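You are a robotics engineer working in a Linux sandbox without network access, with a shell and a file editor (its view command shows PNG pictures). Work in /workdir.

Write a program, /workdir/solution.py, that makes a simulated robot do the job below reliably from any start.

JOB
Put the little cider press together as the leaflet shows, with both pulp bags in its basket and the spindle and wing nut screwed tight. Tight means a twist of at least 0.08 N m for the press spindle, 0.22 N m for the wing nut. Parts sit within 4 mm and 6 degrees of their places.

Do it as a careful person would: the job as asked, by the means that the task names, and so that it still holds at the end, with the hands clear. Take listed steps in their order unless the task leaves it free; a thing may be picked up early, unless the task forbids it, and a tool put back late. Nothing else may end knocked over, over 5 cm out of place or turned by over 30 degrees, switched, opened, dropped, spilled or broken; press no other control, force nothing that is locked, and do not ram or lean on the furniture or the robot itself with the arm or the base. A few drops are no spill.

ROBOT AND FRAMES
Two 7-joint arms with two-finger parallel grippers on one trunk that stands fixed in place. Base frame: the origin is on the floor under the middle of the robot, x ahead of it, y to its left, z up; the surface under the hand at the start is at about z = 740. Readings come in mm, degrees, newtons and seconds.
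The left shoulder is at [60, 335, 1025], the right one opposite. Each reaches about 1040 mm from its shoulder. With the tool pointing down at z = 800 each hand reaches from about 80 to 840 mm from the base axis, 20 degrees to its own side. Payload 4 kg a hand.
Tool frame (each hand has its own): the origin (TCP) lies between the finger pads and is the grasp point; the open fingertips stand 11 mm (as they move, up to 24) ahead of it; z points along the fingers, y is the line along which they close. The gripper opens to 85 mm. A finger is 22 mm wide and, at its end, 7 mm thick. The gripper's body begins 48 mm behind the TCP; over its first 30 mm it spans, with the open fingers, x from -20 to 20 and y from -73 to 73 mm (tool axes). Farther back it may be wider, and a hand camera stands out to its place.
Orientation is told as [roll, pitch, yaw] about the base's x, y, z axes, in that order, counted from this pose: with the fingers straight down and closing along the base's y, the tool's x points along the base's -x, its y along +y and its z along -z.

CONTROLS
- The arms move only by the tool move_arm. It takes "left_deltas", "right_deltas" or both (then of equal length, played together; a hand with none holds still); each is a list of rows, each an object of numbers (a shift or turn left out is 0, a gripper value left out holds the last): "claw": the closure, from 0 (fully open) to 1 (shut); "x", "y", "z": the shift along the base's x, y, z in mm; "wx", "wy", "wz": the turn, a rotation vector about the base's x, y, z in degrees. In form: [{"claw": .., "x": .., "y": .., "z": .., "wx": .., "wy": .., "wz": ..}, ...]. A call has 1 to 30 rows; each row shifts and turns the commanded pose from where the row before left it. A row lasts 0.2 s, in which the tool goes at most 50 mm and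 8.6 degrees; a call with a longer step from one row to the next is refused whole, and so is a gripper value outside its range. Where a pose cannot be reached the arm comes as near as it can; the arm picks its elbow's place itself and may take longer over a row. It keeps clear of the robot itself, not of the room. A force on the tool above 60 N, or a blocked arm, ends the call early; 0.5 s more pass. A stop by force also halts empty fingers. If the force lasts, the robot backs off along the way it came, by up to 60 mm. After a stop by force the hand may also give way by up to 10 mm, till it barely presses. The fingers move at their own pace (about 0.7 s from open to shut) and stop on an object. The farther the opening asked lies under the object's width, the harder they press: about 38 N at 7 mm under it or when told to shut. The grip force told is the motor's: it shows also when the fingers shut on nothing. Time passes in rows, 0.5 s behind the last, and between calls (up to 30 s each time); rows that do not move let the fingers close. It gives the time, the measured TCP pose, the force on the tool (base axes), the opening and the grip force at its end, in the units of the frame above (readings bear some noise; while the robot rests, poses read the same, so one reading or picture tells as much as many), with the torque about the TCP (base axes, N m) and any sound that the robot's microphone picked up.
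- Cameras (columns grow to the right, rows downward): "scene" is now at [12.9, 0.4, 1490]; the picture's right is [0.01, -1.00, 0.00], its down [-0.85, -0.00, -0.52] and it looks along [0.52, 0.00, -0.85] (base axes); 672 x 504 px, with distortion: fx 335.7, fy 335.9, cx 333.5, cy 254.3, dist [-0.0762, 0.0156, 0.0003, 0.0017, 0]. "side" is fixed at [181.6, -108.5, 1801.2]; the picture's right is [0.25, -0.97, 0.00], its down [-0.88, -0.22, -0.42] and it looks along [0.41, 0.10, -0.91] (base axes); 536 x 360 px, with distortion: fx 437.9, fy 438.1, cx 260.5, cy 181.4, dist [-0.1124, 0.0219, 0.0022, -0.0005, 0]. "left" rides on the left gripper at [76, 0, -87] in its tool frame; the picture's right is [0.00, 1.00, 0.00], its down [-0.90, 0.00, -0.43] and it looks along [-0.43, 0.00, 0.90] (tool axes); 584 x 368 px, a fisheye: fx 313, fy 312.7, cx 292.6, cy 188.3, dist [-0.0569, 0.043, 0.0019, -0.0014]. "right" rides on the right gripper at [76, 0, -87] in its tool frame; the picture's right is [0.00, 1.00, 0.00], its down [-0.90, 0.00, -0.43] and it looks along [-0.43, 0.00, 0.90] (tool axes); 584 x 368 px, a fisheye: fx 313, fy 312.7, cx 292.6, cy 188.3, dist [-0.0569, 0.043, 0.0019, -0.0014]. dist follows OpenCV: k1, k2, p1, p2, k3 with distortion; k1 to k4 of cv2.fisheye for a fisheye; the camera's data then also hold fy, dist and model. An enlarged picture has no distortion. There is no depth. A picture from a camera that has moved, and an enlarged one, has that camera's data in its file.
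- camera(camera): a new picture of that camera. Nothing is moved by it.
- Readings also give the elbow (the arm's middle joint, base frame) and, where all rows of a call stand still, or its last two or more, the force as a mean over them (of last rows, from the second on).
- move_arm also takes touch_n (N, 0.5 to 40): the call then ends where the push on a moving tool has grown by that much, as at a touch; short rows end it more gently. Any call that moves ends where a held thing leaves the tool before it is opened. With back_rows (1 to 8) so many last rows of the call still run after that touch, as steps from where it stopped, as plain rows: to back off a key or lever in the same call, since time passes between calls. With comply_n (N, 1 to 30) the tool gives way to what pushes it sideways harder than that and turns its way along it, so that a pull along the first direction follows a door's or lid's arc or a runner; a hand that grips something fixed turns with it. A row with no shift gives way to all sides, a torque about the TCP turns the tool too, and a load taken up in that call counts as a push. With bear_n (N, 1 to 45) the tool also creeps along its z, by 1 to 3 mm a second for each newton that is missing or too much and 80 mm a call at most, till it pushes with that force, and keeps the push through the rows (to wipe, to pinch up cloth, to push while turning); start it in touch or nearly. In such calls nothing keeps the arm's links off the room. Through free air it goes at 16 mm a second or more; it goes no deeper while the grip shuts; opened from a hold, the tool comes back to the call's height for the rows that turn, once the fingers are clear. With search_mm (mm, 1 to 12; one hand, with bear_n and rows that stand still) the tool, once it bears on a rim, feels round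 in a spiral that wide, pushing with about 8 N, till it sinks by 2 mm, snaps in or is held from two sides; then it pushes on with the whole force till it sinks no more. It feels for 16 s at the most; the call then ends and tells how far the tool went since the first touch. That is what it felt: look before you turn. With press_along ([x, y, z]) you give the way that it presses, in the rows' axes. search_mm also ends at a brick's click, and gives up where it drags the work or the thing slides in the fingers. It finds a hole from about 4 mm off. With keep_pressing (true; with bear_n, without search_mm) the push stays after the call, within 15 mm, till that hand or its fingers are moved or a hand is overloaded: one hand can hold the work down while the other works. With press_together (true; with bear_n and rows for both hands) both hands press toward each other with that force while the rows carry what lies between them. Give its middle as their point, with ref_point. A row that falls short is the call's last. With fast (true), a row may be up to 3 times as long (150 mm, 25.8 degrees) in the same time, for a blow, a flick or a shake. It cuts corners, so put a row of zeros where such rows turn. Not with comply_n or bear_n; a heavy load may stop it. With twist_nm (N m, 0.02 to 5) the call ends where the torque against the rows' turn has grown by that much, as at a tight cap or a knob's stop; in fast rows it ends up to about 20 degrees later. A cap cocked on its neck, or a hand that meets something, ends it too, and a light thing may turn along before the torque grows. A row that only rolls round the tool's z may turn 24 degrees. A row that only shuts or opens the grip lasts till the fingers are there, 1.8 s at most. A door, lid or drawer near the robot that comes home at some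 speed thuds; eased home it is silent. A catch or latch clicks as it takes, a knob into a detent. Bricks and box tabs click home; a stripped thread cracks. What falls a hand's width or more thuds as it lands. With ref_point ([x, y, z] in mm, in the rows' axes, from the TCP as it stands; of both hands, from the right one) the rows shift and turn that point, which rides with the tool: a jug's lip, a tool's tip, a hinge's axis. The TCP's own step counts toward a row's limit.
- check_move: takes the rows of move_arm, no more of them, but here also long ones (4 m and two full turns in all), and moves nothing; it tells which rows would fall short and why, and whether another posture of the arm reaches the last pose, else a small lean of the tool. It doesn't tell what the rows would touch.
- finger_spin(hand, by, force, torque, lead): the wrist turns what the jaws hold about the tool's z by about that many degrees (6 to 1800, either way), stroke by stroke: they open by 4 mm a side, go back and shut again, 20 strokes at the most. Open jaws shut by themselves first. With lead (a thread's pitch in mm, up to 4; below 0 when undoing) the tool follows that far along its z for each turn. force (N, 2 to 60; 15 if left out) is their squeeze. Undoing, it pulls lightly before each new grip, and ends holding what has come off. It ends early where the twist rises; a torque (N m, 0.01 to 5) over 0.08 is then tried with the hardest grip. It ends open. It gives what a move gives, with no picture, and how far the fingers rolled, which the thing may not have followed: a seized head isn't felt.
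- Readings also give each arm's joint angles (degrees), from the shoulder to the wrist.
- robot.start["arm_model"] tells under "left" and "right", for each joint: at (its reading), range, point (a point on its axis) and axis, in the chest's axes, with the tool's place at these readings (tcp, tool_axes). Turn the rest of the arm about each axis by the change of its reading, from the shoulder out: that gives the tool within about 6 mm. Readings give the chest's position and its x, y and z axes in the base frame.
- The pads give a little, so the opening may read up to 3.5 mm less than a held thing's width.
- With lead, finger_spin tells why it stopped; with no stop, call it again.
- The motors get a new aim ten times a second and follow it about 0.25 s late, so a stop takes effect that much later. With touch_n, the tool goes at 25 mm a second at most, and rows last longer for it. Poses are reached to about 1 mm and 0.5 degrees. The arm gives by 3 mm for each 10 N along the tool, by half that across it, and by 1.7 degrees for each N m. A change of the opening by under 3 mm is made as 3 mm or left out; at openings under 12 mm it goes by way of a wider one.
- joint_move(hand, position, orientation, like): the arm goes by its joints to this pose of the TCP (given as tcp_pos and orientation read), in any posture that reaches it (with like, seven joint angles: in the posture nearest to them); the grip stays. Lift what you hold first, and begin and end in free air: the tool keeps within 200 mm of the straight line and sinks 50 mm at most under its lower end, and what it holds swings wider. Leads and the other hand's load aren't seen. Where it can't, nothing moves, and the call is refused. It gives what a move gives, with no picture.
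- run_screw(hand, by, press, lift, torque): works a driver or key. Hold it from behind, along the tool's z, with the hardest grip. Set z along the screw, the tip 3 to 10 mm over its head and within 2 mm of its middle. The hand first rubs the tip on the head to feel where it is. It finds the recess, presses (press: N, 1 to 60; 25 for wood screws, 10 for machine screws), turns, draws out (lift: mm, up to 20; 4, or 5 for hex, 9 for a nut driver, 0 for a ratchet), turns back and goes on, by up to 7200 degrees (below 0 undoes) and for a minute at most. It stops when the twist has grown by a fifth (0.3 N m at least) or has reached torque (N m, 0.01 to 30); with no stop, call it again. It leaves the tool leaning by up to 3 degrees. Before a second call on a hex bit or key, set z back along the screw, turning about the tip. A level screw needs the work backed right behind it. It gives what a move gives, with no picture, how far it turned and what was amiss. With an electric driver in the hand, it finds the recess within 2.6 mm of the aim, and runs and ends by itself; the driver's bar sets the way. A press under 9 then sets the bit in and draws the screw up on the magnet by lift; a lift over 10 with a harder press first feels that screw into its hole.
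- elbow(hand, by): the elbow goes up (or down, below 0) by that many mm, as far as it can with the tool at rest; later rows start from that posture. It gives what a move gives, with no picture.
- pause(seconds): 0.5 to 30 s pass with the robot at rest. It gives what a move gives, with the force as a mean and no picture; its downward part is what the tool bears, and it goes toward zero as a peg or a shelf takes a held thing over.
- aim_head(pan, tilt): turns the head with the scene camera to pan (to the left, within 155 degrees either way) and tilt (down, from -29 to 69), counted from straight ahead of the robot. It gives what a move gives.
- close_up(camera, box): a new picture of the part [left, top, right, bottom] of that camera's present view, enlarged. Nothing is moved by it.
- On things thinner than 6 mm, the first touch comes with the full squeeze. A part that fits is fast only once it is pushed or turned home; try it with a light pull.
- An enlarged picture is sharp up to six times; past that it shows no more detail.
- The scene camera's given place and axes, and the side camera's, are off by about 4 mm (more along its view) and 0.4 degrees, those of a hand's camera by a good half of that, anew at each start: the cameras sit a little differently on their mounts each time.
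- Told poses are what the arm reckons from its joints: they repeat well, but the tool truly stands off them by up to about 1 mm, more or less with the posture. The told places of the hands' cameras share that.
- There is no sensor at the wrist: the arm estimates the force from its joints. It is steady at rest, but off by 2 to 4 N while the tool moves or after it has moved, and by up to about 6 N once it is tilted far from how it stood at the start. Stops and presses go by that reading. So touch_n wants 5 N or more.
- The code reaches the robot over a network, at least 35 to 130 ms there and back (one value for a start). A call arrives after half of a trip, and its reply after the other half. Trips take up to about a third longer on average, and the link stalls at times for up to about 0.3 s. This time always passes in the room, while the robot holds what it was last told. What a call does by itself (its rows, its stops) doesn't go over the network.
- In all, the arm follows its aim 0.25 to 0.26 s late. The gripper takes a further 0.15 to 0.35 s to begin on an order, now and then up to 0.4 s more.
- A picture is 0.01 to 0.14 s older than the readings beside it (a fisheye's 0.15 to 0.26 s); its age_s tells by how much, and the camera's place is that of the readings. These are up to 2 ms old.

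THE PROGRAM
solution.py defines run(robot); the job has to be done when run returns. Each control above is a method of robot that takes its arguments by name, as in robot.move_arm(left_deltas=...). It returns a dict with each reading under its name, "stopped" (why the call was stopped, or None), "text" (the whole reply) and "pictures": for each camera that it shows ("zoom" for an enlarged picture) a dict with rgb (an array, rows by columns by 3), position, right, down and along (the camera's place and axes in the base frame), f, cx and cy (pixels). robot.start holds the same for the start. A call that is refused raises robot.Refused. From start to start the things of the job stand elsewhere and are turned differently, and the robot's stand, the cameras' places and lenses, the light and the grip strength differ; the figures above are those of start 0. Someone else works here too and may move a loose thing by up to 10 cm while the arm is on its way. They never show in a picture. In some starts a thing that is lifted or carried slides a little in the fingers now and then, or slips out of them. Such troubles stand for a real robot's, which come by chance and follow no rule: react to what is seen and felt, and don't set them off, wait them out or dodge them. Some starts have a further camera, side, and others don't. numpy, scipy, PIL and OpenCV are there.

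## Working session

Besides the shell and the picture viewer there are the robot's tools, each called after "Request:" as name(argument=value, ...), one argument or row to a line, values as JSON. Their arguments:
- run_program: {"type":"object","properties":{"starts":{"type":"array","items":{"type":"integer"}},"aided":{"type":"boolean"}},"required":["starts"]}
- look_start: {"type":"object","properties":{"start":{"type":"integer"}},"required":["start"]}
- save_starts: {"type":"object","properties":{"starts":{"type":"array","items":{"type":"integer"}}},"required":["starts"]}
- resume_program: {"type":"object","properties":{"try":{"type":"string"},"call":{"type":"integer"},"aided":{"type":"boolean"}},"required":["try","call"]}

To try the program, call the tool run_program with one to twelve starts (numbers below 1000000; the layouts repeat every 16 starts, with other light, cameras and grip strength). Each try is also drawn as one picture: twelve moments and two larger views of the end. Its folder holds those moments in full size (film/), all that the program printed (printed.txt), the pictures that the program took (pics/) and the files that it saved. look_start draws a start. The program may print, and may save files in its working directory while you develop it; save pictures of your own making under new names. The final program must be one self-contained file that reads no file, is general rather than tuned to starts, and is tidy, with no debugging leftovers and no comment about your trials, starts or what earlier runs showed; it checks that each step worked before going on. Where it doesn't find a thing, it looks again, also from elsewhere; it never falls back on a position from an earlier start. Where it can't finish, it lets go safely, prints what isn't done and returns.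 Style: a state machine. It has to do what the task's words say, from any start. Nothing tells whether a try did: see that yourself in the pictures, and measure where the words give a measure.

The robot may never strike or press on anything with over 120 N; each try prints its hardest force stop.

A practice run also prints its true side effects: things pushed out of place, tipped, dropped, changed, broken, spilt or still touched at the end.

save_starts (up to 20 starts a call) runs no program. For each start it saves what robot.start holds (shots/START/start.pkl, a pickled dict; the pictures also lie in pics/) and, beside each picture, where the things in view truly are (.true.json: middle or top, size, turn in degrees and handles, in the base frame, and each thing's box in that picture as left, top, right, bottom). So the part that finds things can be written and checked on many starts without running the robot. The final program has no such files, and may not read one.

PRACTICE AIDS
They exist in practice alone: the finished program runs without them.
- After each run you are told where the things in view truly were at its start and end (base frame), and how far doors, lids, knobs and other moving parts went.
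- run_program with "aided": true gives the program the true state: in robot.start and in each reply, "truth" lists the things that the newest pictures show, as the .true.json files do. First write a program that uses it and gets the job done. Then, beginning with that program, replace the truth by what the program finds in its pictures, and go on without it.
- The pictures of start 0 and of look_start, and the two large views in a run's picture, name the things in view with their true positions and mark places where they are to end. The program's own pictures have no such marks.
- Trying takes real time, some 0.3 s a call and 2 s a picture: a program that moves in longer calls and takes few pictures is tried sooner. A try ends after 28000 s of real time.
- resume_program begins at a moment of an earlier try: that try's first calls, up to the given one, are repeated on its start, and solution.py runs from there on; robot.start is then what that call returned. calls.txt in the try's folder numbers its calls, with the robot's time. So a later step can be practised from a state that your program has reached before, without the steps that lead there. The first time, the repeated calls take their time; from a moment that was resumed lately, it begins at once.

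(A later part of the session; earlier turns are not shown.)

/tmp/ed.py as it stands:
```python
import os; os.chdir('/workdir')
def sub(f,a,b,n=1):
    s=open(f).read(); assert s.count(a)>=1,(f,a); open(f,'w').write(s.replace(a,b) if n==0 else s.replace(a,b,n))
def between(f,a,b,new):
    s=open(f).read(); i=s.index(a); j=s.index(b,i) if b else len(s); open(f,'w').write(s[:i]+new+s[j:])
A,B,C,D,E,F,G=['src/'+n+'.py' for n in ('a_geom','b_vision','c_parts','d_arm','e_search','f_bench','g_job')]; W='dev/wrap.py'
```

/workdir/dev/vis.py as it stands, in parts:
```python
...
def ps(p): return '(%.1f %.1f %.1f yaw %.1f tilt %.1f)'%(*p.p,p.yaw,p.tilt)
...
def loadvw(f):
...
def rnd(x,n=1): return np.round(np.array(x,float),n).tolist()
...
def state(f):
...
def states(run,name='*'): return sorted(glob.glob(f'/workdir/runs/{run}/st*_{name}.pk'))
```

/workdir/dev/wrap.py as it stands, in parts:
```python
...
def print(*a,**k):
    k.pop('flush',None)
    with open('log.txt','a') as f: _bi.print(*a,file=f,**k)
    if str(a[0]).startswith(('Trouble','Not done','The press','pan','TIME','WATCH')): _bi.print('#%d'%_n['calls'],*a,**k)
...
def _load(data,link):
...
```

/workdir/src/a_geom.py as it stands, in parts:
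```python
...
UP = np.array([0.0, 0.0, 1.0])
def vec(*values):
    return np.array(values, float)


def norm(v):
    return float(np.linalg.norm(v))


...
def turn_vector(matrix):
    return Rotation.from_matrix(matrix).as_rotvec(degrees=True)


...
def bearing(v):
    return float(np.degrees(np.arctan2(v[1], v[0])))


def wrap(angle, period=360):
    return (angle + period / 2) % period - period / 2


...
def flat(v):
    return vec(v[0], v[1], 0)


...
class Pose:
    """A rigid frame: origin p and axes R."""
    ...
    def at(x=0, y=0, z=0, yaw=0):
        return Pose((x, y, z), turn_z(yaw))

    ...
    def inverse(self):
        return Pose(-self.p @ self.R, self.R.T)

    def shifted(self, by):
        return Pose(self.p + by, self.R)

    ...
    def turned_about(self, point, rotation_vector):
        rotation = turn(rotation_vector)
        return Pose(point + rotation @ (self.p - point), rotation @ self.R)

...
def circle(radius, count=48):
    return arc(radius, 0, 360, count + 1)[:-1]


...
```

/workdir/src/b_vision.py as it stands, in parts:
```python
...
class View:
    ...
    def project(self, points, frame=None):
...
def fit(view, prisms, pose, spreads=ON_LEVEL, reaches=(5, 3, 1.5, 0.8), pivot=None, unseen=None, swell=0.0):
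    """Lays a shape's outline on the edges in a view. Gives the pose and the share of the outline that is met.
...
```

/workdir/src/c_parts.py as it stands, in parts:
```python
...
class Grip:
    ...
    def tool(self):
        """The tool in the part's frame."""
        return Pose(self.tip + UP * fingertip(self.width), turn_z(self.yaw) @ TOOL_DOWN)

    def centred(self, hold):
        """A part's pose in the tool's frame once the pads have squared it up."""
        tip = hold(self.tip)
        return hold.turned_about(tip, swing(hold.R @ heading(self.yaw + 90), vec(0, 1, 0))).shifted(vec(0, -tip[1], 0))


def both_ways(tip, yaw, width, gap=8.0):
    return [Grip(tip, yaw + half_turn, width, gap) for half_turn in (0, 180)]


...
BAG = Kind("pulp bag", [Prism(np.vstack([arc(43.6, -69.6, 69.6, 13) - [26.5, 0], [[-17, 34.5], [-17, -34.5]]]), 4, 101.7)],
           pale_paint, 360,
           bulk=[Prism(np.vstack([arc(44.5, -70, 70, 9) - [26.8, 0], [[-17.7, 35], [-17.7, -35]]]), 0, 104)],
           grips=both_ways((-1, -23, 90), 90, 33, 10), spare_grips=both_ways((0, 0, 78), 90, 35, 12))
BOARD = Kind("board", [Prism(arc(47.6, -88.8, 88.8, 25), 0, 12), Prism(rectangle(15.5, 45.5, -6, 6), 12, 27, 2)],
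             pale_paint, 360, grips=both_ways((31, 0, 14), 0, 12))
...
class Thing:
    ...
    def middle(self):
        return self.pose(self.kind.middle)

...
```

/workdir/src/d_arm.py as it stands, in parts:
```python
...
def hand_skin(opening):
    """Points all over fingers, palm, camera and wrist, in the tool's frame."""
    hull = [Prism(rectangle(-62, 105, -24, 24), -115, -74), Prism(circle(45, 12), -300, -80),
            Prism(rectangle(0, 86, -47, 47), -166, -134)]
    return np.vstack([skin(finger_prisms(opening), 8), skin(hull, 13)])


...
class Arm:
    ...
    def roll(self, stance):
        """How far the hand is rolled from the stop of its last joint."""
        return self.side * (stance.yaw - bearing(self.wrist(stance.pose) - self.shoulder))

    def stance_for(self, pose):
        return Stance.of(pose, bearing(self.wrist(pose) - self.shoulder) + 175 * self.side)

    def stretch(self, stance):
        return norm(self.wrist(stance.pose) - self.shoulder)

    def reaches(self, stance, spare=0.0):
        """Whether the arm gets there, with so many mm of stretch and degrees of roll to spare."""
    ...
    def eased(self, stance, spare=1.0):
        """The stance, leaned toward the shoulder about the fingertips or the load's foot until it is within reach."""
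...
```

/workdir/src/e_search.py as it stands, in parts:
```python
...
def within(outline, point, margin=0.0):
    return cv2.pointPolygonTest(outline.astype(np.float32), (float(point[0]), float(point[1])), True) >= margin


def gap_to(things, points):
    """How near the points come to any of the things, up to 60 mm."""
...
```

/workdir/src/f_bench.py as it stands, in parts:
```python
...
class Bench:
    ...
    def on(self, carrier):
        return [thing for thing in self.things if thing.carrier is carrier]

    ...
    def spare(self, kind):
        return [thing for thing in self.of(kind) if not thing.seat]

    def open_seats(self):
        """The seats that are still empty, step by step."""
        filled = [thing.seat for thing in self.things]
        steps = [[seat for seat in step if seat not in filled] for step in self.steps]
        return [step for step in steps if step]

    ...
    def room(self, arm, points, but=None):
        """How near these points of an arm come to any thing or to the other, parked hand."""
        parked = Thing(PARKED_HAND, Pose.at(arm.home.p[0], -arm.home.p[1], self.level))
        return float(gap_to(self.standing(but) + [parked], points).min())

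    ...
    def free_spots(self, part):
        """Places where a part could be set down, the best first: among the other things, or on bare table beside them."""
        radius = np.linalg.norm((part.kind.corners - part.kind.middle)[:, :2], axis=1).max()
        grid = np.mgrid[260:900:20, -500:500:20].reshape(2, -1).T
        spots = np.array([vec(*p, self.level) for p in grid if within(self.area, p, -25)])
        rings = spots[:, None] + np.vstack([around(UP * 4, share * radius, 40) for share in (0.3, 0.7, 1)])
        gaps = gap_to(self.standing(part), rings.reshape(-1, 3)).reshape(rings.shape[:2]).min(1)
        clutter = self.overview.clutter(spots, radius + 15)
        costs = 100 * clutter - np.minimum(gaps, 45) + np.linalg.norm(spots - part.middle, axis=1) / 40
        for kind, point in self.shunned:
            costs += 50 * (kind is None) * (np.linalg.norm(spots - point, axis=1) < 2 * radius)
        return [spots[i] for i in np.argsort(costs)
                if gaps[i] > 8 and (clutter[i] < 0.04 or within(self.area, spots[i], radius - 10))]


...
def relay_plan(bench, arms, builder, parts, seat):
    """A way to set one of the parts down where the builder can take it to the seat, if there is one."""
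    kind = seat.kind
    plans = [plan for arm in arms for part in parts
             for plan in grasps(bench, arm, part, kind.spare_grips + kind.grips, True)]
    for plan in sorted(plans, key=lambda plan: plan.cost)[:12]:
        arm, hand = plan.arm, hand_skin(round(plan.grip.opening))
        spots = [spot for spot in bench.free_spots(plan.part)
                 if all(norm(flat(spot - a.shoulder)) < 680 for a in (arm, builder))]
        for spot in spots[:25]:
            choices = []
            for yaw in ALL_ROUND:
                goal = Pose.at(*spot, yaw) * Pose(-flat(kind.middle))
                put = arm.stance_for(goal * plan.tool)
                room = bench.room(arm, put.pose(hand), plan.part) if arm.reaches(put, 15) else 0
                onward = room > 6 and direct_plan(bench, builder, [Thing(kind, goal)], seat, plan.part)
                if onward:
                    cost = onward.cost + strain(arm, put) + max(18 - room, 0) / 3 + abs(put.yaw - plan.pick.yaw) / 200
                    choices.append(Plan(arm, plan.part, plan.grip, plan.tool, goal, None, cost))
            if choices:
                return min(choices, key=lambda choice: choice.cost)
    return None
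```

```bash
cd /workdir; cat dev/m.py; python3 dev/m.py /tmp/a.png 3 600 runs/029_start50/v0455_find.png runs/029_start50/v0466_load.png runs/029_start54/v0418_load.png runs/029_start62/v0431_survey.png runs/029_start50/v0489_survey.png runs/029_start54/v0407_find.png
```

```text
import sys,cv2,numpy as np
"""m.py out cols size files..."""
out,cols,size=sys.argv[1],int(sys.argv[2]),int(sys.argv[3]); ims=[]
for f in sys.argv[4:]:
    im=cv2.imread(f); k=size/max(im.shape[:2]); im=cv2.resize(im,None,fx=k,fy=k,interpolation=cv2.INTER_AREA); c=np.zeros((size,size,3),np.uint8); c[:im.shape[0],:im.shape[1]]=im[:size,:size]
    cv2.putText(c,'/'.join(f.split('/')[-2:]).replace('start','s')[4:-4],(3,14),0,.5,(0,255,255),1); ims.append(c)
ims+=[np.zeros_like(ims[0])]*(-len(ims)%cols)
cv2.imwrite(out,np.vstack([np.hstack(ims[i:i+cols]) for i in range(0,len(ims),cols)]))
```

View /tmp/a.png

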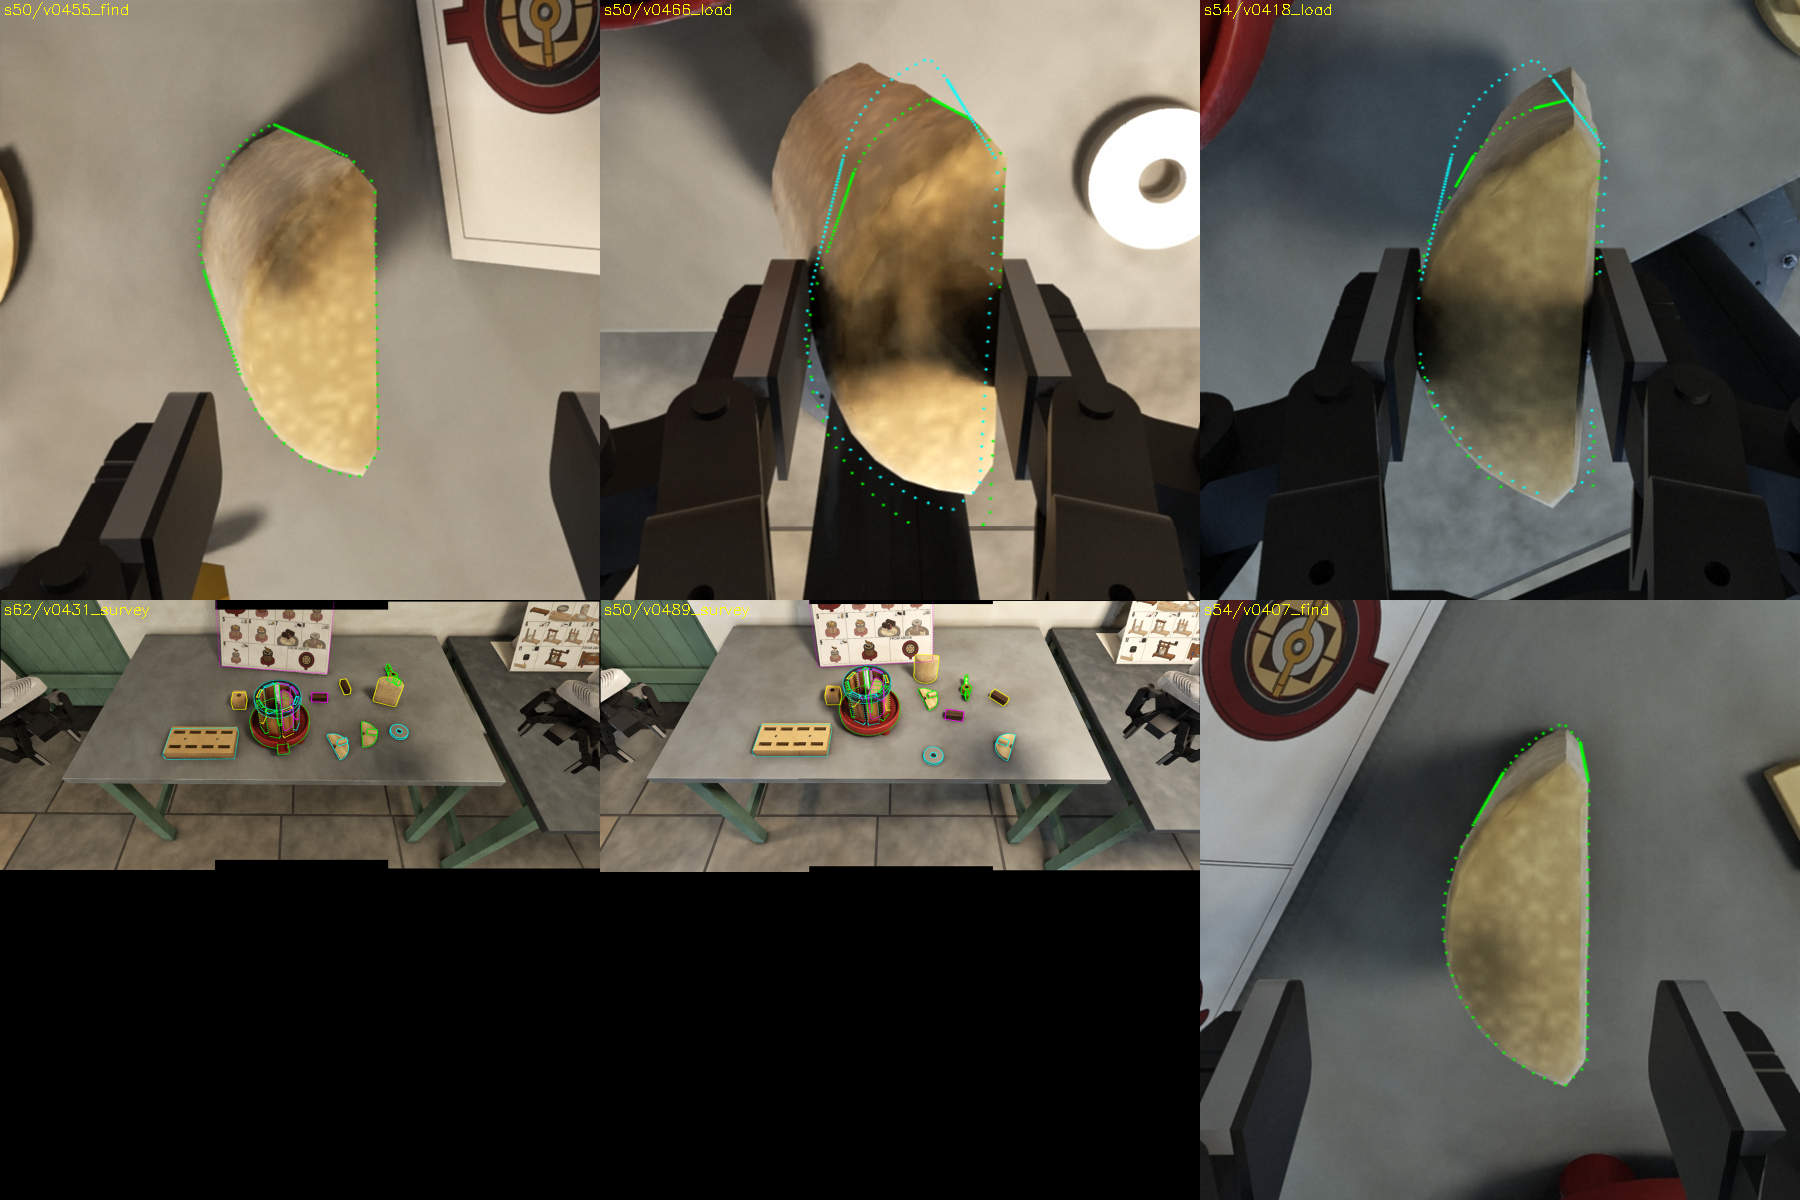

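```bash
cd /workdir; cat > /tmp/r1.py <<'E'
exec(open('/workdir/dev/vis.py').read())
import os
for run,st,vw in (('029_start50','0460','0466'),('029_start50','0498','0504'),('029_start54','0412','0418'),('029_start54','0452','0458'),('029_start50','0361','0367'),('029_start54','0351','0357')):
    j=state(f'runs/{run}/st{st}_SET_DOWN.pk'); p=j.plan; arm=p.arm
    raw=p.tool.inverse(); cen=arm.hold
    v,b=loadvw(f'runs/{run}/v{vw}_load.vw')
    print(run,'grip',p.grip,'lean in tool axes',rnd(turn_vector(p.tool.R.T@p.grip.tool.R)))
    print('   raw',rnd(raw.p),'cen',rnd(cen.p))
    pads=Pose.at(z=10)
    for name,h in (('raw',raw),('cen',cen)):
        pose,q=fit(v,BAG.shape,v.tool*h,(1,1,1,3,3,3),(4,2,1.2,.7),v.tool*pads,unseen=.7,swell=.5)
        e=pads.inverse()*v.tool.inverse()*pose*h.inverse()*pads
        print('   ',name,'%.2f'%q,rnd(e.p),rnd(turn_vector(e.R)))
j=state(states('029_start62','CHOOSE')[-1]); b=j.bench
bag=b.spare(BAG)[0]; print(ps(bag.pose),[ (t.kind.name,ps(t.pose)) for t in b.on(None)], j.builder.name)
for arm in j.arms:
    for g in BAG.grips+BAG.spare_grips:
        s=arm.stance_for(bag.pose*g.tool); e=arm.eased(s,9)
        print(arm.name,g,'stretch %.0f roll %.0f lean %.1f'%(arm.stretch(s),arm.roll(s),norm(e.lean)),arm.reaches(e,6),'room %.1f'%b.room(arm,e.pose(hand_skin(round(g.opening))),bag),'self %.1f'%gap_to([bag],e.pose(hand_skin(round(g.opening)))).min())
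E
timeout 200 python3 /tmp/r1.py
```

```text
029_start50 grip Grip(tip=(0, 0, 78), yaw=90, width=35, gap=12) lean in tool axes [16.7, -6.4, 0.0]
   raw [-9.5, -25.0, 104.9] cen [-10.0, -0.0, 108.3]
    raw 0.84 [-1.6, -0.7, 1.5] [-1.6, -0.4, -0.3]
    cen 0.48 [-0.0, 2.2, 0.7] [2.8, -1.2, -0.5]
029_start50 grip Grip(tip=(0, 0, 78), yaw=90, width=35, gap=12) lean in tool axes [13.6, -5.6, -0.0]
   raw [-8.3, -20.1, 104.9] cen [-7.7, -0.0, 107.6]
    raw 0.86 [-1.5, -0.7, 1.8] [-1.5, -0.4, 0.0]
    cen 0.50 [-1.4, 2.0, 0.7] [5.0, -0.3, -0.0]
029_start54 grip Grip(tip=(0, 0, 78), yaw=90, width=35, gap=12) lean in tool axes [-6.6, -8.1, -0.0]
   raw [-11.7, 9.6, 103.7] cen [-12.1, 0.0, 104.8]
    raw 0.91 [0.1, 0.6, 0.6] [-0.1, -0.5, 0.6]
    cen 0.80 [0.3, -0.9, 0.3] [-6.1, -1.8, 0.8]
029_start54 grip Grip(tip=(0, 0, 78), yaw=90, width=35, gap=12) lean in tool axes [-7.2, -8.2, 0.0]
   raw [-11.8, 10.4, 103.9] cen [-11.2, -0.0, 104.9]
    raw 0.91 [0.4, 0.6, 0.9] [0.5, -0.3, 0.5]
    cen 0.75 [1.1, -1.0, -0.7] [-5.4, -2.2, 0.2]
029_start50 grip Grip(tip=(0, 0, 78), yaw=270, width=35, gap=12) lean in tool axes [0.0, 0.0, -0.0]
   raw [0.0, 0.0, 100.7] cen [-0.0, -0.0, 101.0]
    raw 0.87 [0.3, 0.9, -0.2] [1.4, -1.1, -0.1]
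    cen 0.87 [0.5, 0.9, -0.3] [1.4, -1.3, -0.2]
029_start54 grip Grip(tip=(0, 0, 78), yaw=270, width=35, gap=12) lean in tool axes [0.0, 0.0, 0.0]
   raw [0.0, 0.0, 100.7] cen [0.4, 0.0, 101.2]
    raw 0.86 [-1.0, 0.5, 2.2] [0.7, -1.4, 0.1]
    cen 0.85 [-0.6, 0.6, 1.7] [0.8, -1.9, 0.2]
(732.6 -299.8 740.2 yaw -20.5 tilt 0.0) [('pan', '(608.6 66.8 740.2 yaw -82.1 tilt 0.0)'), ('rack', '(543.7 309.2 740.2 yaw 0.5 tilt 0.0)'), ('leaflet', '(903.7 108.8 740.2 yaw -6.0 tilt 90.0)'), ('spindle holder', '(718.8 214.9 740.2 yaw 0.1 tilt 0.0)'), ('pulp bag', '(732.6 -299.8 740.2 yaw -20.5 tilt 0.0)'), ('board', '(584.3 -198.2 740.2 yaw -95.0 tilt 0.0)'), ('board', '(533.3 -101.2 740.2 yaw -69.1 tilt 0.0)'), ('block', '(742.1 -67.1 740.2 yaw 86.8 tilt 0.0)'), ('block', '(796.4 -163.5 740.2 yaw 13.0 tilt 0.0)'), ('wing nut', '(848.1 -347.4 740.2 yaw 15.1 tilt 0.0)'), ('washer', '(594.8 -321.1 740.2 yaw 0.0 tilt 0.0)')] left
left Grip(tip=(-1, -23, 90), yaw=90, width=33, gap=10) stretch 943 roll 114 lean 41.6 True room 60.0 self 3.7
left Grip(tip=(-1, -23, 90), yaw=270, width=33, gap=10) stretch 943 roll 294 lean 41.6 True room 60.0 self 3.7
left Grip(tip=(0, 0, 78), yaw=90, width=35, gap=12) stretch 933 roll 113 lean 39.6 True room 60.0 self 0.9
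left Grip(tip=(0, 0, 78), yaw=270, width=35, gap=12) stretch 933 roll 293 lean 39.6 True room 60.0 self 1.1
right Grip(tip=(-1, -23, 90), yaw=90, width=33, gap=10) stretch 678 roll 292 lean 0.0 True room 60.0 self 9.5
right Grip(tip=(-1, -23, 90), yaw=270, width=33, gap=10) stretch 678 roll 112 lean 0.0 True room 60.0 self 9.5
right Grip(tip=(0, 0, 78), yaw=90, width=35, gap=12) stretch 685 roll 294 lean 0.0 True room 60.0 self 11.7
right Grip(tip=(0, 0, 78), yaw=270, width=35, gap=12) stretch 685 roll 114 lean 0.0 True room 60.0 self 11.8
```

```bash
cd /workdir; cat > /tmp/r2.py <<'E'
exec(open('/workdir/dev/vis.py').read())
import os,re
for f in sorted(glob.glob('runs/029_*/st*_SET_DOWN.pk')):
    j=state(f); p=j.plan; arm=p.arm; n=int(os.path.basename(f)[2:6])
    lean=turn_vector(p.tool.R.T@p.grip.tool.R)
    if abs(lean[0])<1.5: continue
    vws=[g for g in sorted(glob.glob(os.path.dirname(f)+'/v*_load.vw')) if n<int(os.path.basename(g)[1:5])<n+14]
    if not vws: continue
    raw=p.tool.inverse(); cen=arm.hold
    v,b=loadvw(vws[0]); out=[]
    pads=Pose.at(z=10)
    for name,h in (('raw',raw),('cen',cen)):
        pose,q=fit(v,p.part.kind.shape,v.tool*h,(1,1,1,3,3,3),(4,2,1.2,.7),v.tool*pads,unseen=.7,swell=.5)
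        e=pads.inverse()*v.tool.inverse()*pose*h.inverse()*pads
        out.append('%s %.2f %s %s'%(name,q,rnd(e.p),rnd(turn_vector(e.R))))
    print(f[9:21],p.part.kind.name,rnd(lean),*out,sep='  ')
j=state(states('029_start62','CHOOSE')[-1]); b=j.bench
b.overview=loadvw('runs/029_start62/v0431_survey.vw')[0]
bag=b.spare(BAG)[0]
sp=b.free_spots(bag); print(len(sp),[rnd(s[:2],0) for s in sp[:60]]); print(b.area.tolist())
seat=b.open_seats()[0][0]; print(seat.pose.p,ps(b.pan.pose))
for yaw in (0,180):
  for g in BAG.grips:
    put=j.builder.stance_for(b.pan.pose*seat.pose.shifted(UP*seat.release)*g.tool); print(g.yaw,j.builder.roll(put),j.builder.stretch(put),j.builder.reaches(put,6),j.builder.reaches(put.shifted(UP*40)), b.room(j.builder,put.shifted(UP*3).pose(hand_skin(53)),bag))
print([(t.kind.name,ps(t.local)) for t in b.on(b.pan) if t.kind is BAG])
E
timeout 300 python3 /tmp/r2.py; grep -n -A22 "PICK pulp bag" runs/029_start62/log.txt | cut -c1-180 | head -40
```

```text
start48/st03  pulp bag  [-4.1, -6.1, -0.0]  raw 0.93 [0.5, 0.8, 1.4] [-0.0, -0.5, -1.1]  cen 0.94 [0.2, -0.1, 1.4] [-4.2, -0.3, -1.3]
start48/st04  pulp bag  [-2.8, -24.0, -0.0]  raw 0.88 [0.1, 0.7, 1.0] [-1.3, -3.7, -0.9]  cen 0.91 [0.2, 0.4, 0.6] [-2.4, -5.0, -0.9]
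start50/st04  pulp bag  [16.7, -6.4, 0.0]  raw 0.84 [-1.6, -0.7, 1.5] [-1.6, -0.4, -0.3]  cen 0.48 [-0.0, 2.2, 0.7] [2.8, -1.2, -0.5]
start50/st04  pulp bag  [13.6, -5.6, -0.0]  raw 0.86 [-1.5, -0.7, 1.8] [-1.5, -0.4, 0.0]  cen 0.50 [-1.4, 2.0, 0.7] [5.0, -0.3, -0.0]
start50/st05  pulp bag  [11.0, -5.1, -0.0]  raw 0.85 [-0.6, -0.6, 0.7] [-1.2, -0.1, -0.2]  cen 0.62 [-1.5, 1.8, 1.6] [5.4, -2.2, 0.4]
start50/st05  pulp bag  [9.9, -3.5, -0.0]  raw 0.87 [-0.7, -0.6, 0.5] [-1.2, -0.3, -0.0]  cen 0.61 [-1.4, 1.6, 1.3] [5.2, -2.1, 0.5]
start51/st04  pulp bag  [5.3, -5.9, -0.0]  raw 0.85 [-1.3, 0.3, 1.1] [-1.0, -0.3, -0.0]  cen 0.86 [-0.4, 1.3, 0.4] [4.1, -0.7, 0.3]
start54/st04  pulp bag  [-6.6, -8.1, -0.0]  raw 0.91 [0.1, 0.6, 0.6] [-0.1, -0.5, 0.6]  cen 0.80 [0.3, -0.9, 0.3] [-6.1, -1.8, 0.8]
start54/st04  pulp bag  [-7.2, -8.2, 0.0]  raw 0.91 [0.4, 0.6, 0.9] [0.5, -0.3, 0.5]  cen 0.75 [1.1, -1.0, -0.7] [-5.4, -2.2, 0.2]
start59/st04  pulp bag  [-5.2, -5.9, 0.0]  raw 0.94 [0.1, 0.8, 1.4] [-0.6, -0.4, -0.7]  cen 0.76 [0.2, 0.6, 0.4] [2.0, 0.1, -0.0]
start62/st03  pulp bag  [-9.0, -12.2, 0.0]  raw 0.89 [-1.0, 0.6, 1.9] [-0.4, 0.1, 0.6]  cen 0.75 [0.4, -0.6, 0.1] [-6.2, -1.7, 0.8]
start63/st07  wing nut  [-3.2, -3.8, 0.0]  raw 0.90 [0.8, 0.6, -1.5] [2.6, 2.6, 0.2]  cen 0.90 [0.5, -0.1, -1.7] [-0.7, 2.6, 0.1]
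212 [[720.0, -320.0], [840.0, 300.0], [820.0, 320.0], [840.0, 320.0], [720.0, 340.0], [740.0, 340.0], [760.0, 340.0], [700.0, -280.0], [780.0, 340.0], [800.0, 340.0], [720.0, -280.0], [820.0, 340.0], [700.0, 340.0], [840.0, 340.0], [740.0, 360.0], [720.0, 360.0], [760.0, 360.0], [840.0, 360.0], [780.0, 360.0], [800.0, 360.0], [820.0, 360.0], [740.0, 380.0], [760.0, 380.0], [780.0, 380.0], [700.0, 360.0], [720.0, 380.0], [800.0, 380.0], [820.0, 380.0], [840.0, 380.0], [740.0, -280.0], [720.0, -260.0], [700.0, 380.0], [740.0, 400.0], [720.0, 400.0], [760.0, 400.0], [700.0, 400.0], [780.0, 400.0], [800.0, 400.0], [820.0, 400.0], [840.0, 400.0], [720.0, 420.0], [740.0, 420.0], [760.0, 420.0], [700.0, 420.0], [780.0, 420.0], [800.0, 320.0], [800.0, 420.0], [820.0, 420.0], [840.0, 420.0], [800.0, -260.0], [720.0, 440.0], [740.0, 440.0], [760.0, 440.0], [700.0, 440.0], [780.0, 440.0], [700.0, -260.0], [800.0, 440.0], [820.0, 440.0], [840.0, 440.0], [740.0, 460.0]]
[[890.0951538085938, -339.462890625], [822.7449340820312, 445.4048767089844], [821.7194213867188, 457.1261291503906], [818.6741943359375, 468.4912414550781], [813.70166015625, 479.1548767089844], [806.9529418945312, 488.79302978515625], [798.6331176757812, 497.1128845214844], [788.9949340820312, 503.861572265625], [778.331298828125, 508.8341369628906], [766.9661865234375, 511.87939453125], [755.2449340820312, 512.9048461914062], [743.523681640625, 511.87939453125], [732.1585693359375, 508.8341369628906], [492.3359375, 414.079833984375], [481.8027648925781, 68.98023986816406], [481.8045654296875, -119.77725219726562], [561.1034545898438, -332.9118347167969], [567.281494140625, -342.15789794921875], [576.5275268554688, -348.3359375], [587.4340209960938, -350.50537109375], [793.3132934570312, -364.6277770996094], [841.923583984375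, -363.9295349121094], [844.6737060546875, -363.4656066894531], [847.3014526367188, -362.53118896484375]]
[-27.   0.  36.] (608.6 66.8 740.2 yaw -82.1 tilt 0.0)
90 210.74182794316243 649.7347847554754 True True 1.1872341497038885
270 30.7418279431624 649.7347847554754 True True 1.1872341497038867
90 210.74182794316243 649.7347847554754 True True 1.1872341497038885
270 30.7418279431624 649.7347847554754 True True 1.1872341497038867
[('pulp bag', '(27.0 1.4 36.0 yaw -2.7 tilt 0.0)')]
118:#340 t719 r1155 PICK pulp bag left (794.3 36.8 740.2 yaw 31.4 tilt 0.0)
119-      #343 find pulp bag 1.87 (795.2 38.0 740.2 yaw 32.9 tilt 0.0)
120-#347 t740 r1176 SET_DOWN 
121-      #353 load [-0.2, 0.0, 0.0] [-0.2, -7.7, -0.3] q(0.42, 0.77, 50) TRUE-est [-3.0, -5.0, 0.0] yaw -1 tilt 9/7.9
122-      #355 stop[l] stopped in row 4 (left hand): the force on the too F[-1.6, -0.3, -0.3] T[0.07, -0.07, 0.18] z847.5 
123:#357 t756 r1201 PICK pulp bag left (720.0 340.0 740.2 yaw 30.0 tilt 0.0)
124-      #361 find pulp bag 1.70 (713.8 327.9 740.2 yaw 26.8 tilt 0.0)
125:#361 t764 r1211 PICK pulp bag left (713.8 327.9 740.2 yaw 26.8 tilt 0.0)
126-      #363 find pulp bag 1.74 (713.6 327.2 740.2 yaw 26.8 tilt 0.0)
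127-#367 t772 r1222 SEAT 
128-      #373 load [0.5, 0.1, 0.1] [0.2, 0.8, 0.1] q(0.85, 0.86, 14) TRUE-est [-3.0, -1.0, -0.0] yaw -0 tilt 0/1.0
129-      #374 look_at_pan [-0.2, -0.4, 0.0] [0.0, 0.0, -0.1] q0.69
130-      lower True [0.4, -0.7, 32.8]
131-#383 t796 r1264 CHECK 
132-      #385 seated pulp bag [-0.0, 1.4, -0.2] [0.3, 0.5, -2.7] q0.98 TRUE-est [0.2, -0.9, -0.2] yaw -2 tilt 0/0.0
133-Trouble while the robot chooses the next part and the way to take it: no hand can take the pulp bag.
134-#385 t797 r1267 RECOVER 
135-#386 t800 r1269 SURVEY 
136-      survey pan 1.57, lp bag 1.82, board 1.83, board 1.82, block 1.68, block 1.61, ng nut 1.32, washer 1.30
137-#395 t805 r1286 FIND_PAN 
138-      #397 pan (608.5 66.3 740.2 yaw -82.1 tilt 0.0) q0.68
139-Trouble while the robot chooses the next part and the way to take it: no hand can take the pulp bag.
140-#397 t815 r1298 RECOVER 
141-#398 t819 r1301 SURVEY 
142-      survey pan 1.59, lp bag 1.85, board 1.84, board 1.80, block 1.68, block 1.57, ng nut 1.29, washer 1.27
143-#407 t825 r1317 FIND_PAN 
144-      #409 pan (608.6 66.9 740.2 yaw -82.1 tilt 0.0) q0.70
145-Trouble while the robot chooses the next part and the way to take it: no hand can take the pulp bag.
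146-#409 t834 r1328 RECOVER 
147-#410 t838 r1331 SURVEY 
```

```bash
cd /workdir; cat > /tmp/p1.py <<'E'
exec(open('/tmp/ed.py').read())
between(C,'    def centred(self, hold):','\n\ndef both_ways','''    def centred(self, hold):
        """A part's pose in the tool's frame once the pads have turned and slid it into their middle."""
        tip, twist = hold(self.tip), wrap(bearing(hold.R[1]) - self.yaw - 90, 180)
        return hold.turned_about(tip, hold.R[:, 2] * twist).shifted(vec(0, -tip[1], 0))
''')
sub(F,"if within(self.area, p, -25)])","if within(self.area, p, -70)])")
sub(F,"< 680 for a in","< 700 for a in")
E
python3 /tmp/p1.py; cat > /tmp/r3.py <<'E'
exec(open('/workdir/dev/vis.py').read())
import os
g=BAG.grips[0]; hold=(Pose.at(1,2,0,5)*g.tool).inverse(); c=g.centred(hold); print(rnd(turn_vector((g.tool*c).R)),rnd(c(g.tip)))
g=BOARD.grips[1]; hold=(Pose.at(1,2,0,-5)*g.tool).inverse(); c=g.centred(hold); print(rnd(turn_vector((g.tool*c).R)),rnd(c(g.tip)))
fs=[]
for r in (48,49,50,51,53,54,55,57,58,59,62,63):
    run=f'029_start{r}'
    cands=[f for f in states(run,'CHOOSE')]
    for f in cands:
        j=state(f)
        if j.bench.open_seats() and j.bench.open_seats()[0][0].kind is BAG: break
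    else: continue
    b=j.bench; n=int(os.path.basename(f)[2:6])
    vw=[g for g in sorted(glob.glob(f'runs/{run}/v*_survey.vw')) if int(os.path.basename(g)[1:5])<=n][-1]
    v=b.overview=loadvw(vw)[0]
    bag=b.spare(BAG)[0]; sp=b.free_spots(bag); im=v.rgb[:,:,::-1].copy()
    both=0
    for s in sp:
        ok=all(norm(flat(s-a.shoulder))<700 for a in j.arms); both+=ok
        cv2.circle(im,tuple(np.round(v.project(s)).astype(int)),3,(0,255,0) if ok else (255,0,0),-1)
    cv2.polylines(im,[np.round(v.project(np.c_[b.area,np.full(len(b.area),740)])).astype(np.int32)],True,(0,0,255),2)
    h,w=im.shape[:2]; cv2.imwrite(f'/tmp/fs{r}.png',im[:int(h*.8),int(w*.1):int(w*.9)]); print(r,len(sp),both,im.shape)
E
timeout 300 python3 /tmp/r3.py; python3 - <<'E'
import cv2,glob,numpy as np
ims=[cv2.resize(cv2.imread(f),(640,290),interpolation=cv2.INTER_AREA) for f in sorted(glob.glob('/tmp/fs??.png'))]
ims+=[np.zeros_like(ims[0])]*(-len(ims)%3)
cv2.imwrite('/tmp/a.png',np.vstack([np.hstack(ims[i:i+3]) for i in range(0,len(ims),3)]))
E
```

```text
[0.0, 0.0, -0.0] [1.7, 0.0, 22.8]
[0.0, 0.0, 0.0] [-0.9, 0.0, 24.0]
48 229 0 (844, 1871, 3)
49 154 44 (843, 1875, 3)
50 164 21 (872, 1927, 3)
51 232 45 (872, 1925, 3)
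54 178 34 (845, 1873, 3)
55 142 18 (848, 1882, 3)
58 166 31 (863, 1919, 3)
59 103 12 (846, 1879, 3)
62 213 0 (845, 1875, 3)
63 158 61 (846, 1878, 3)
```

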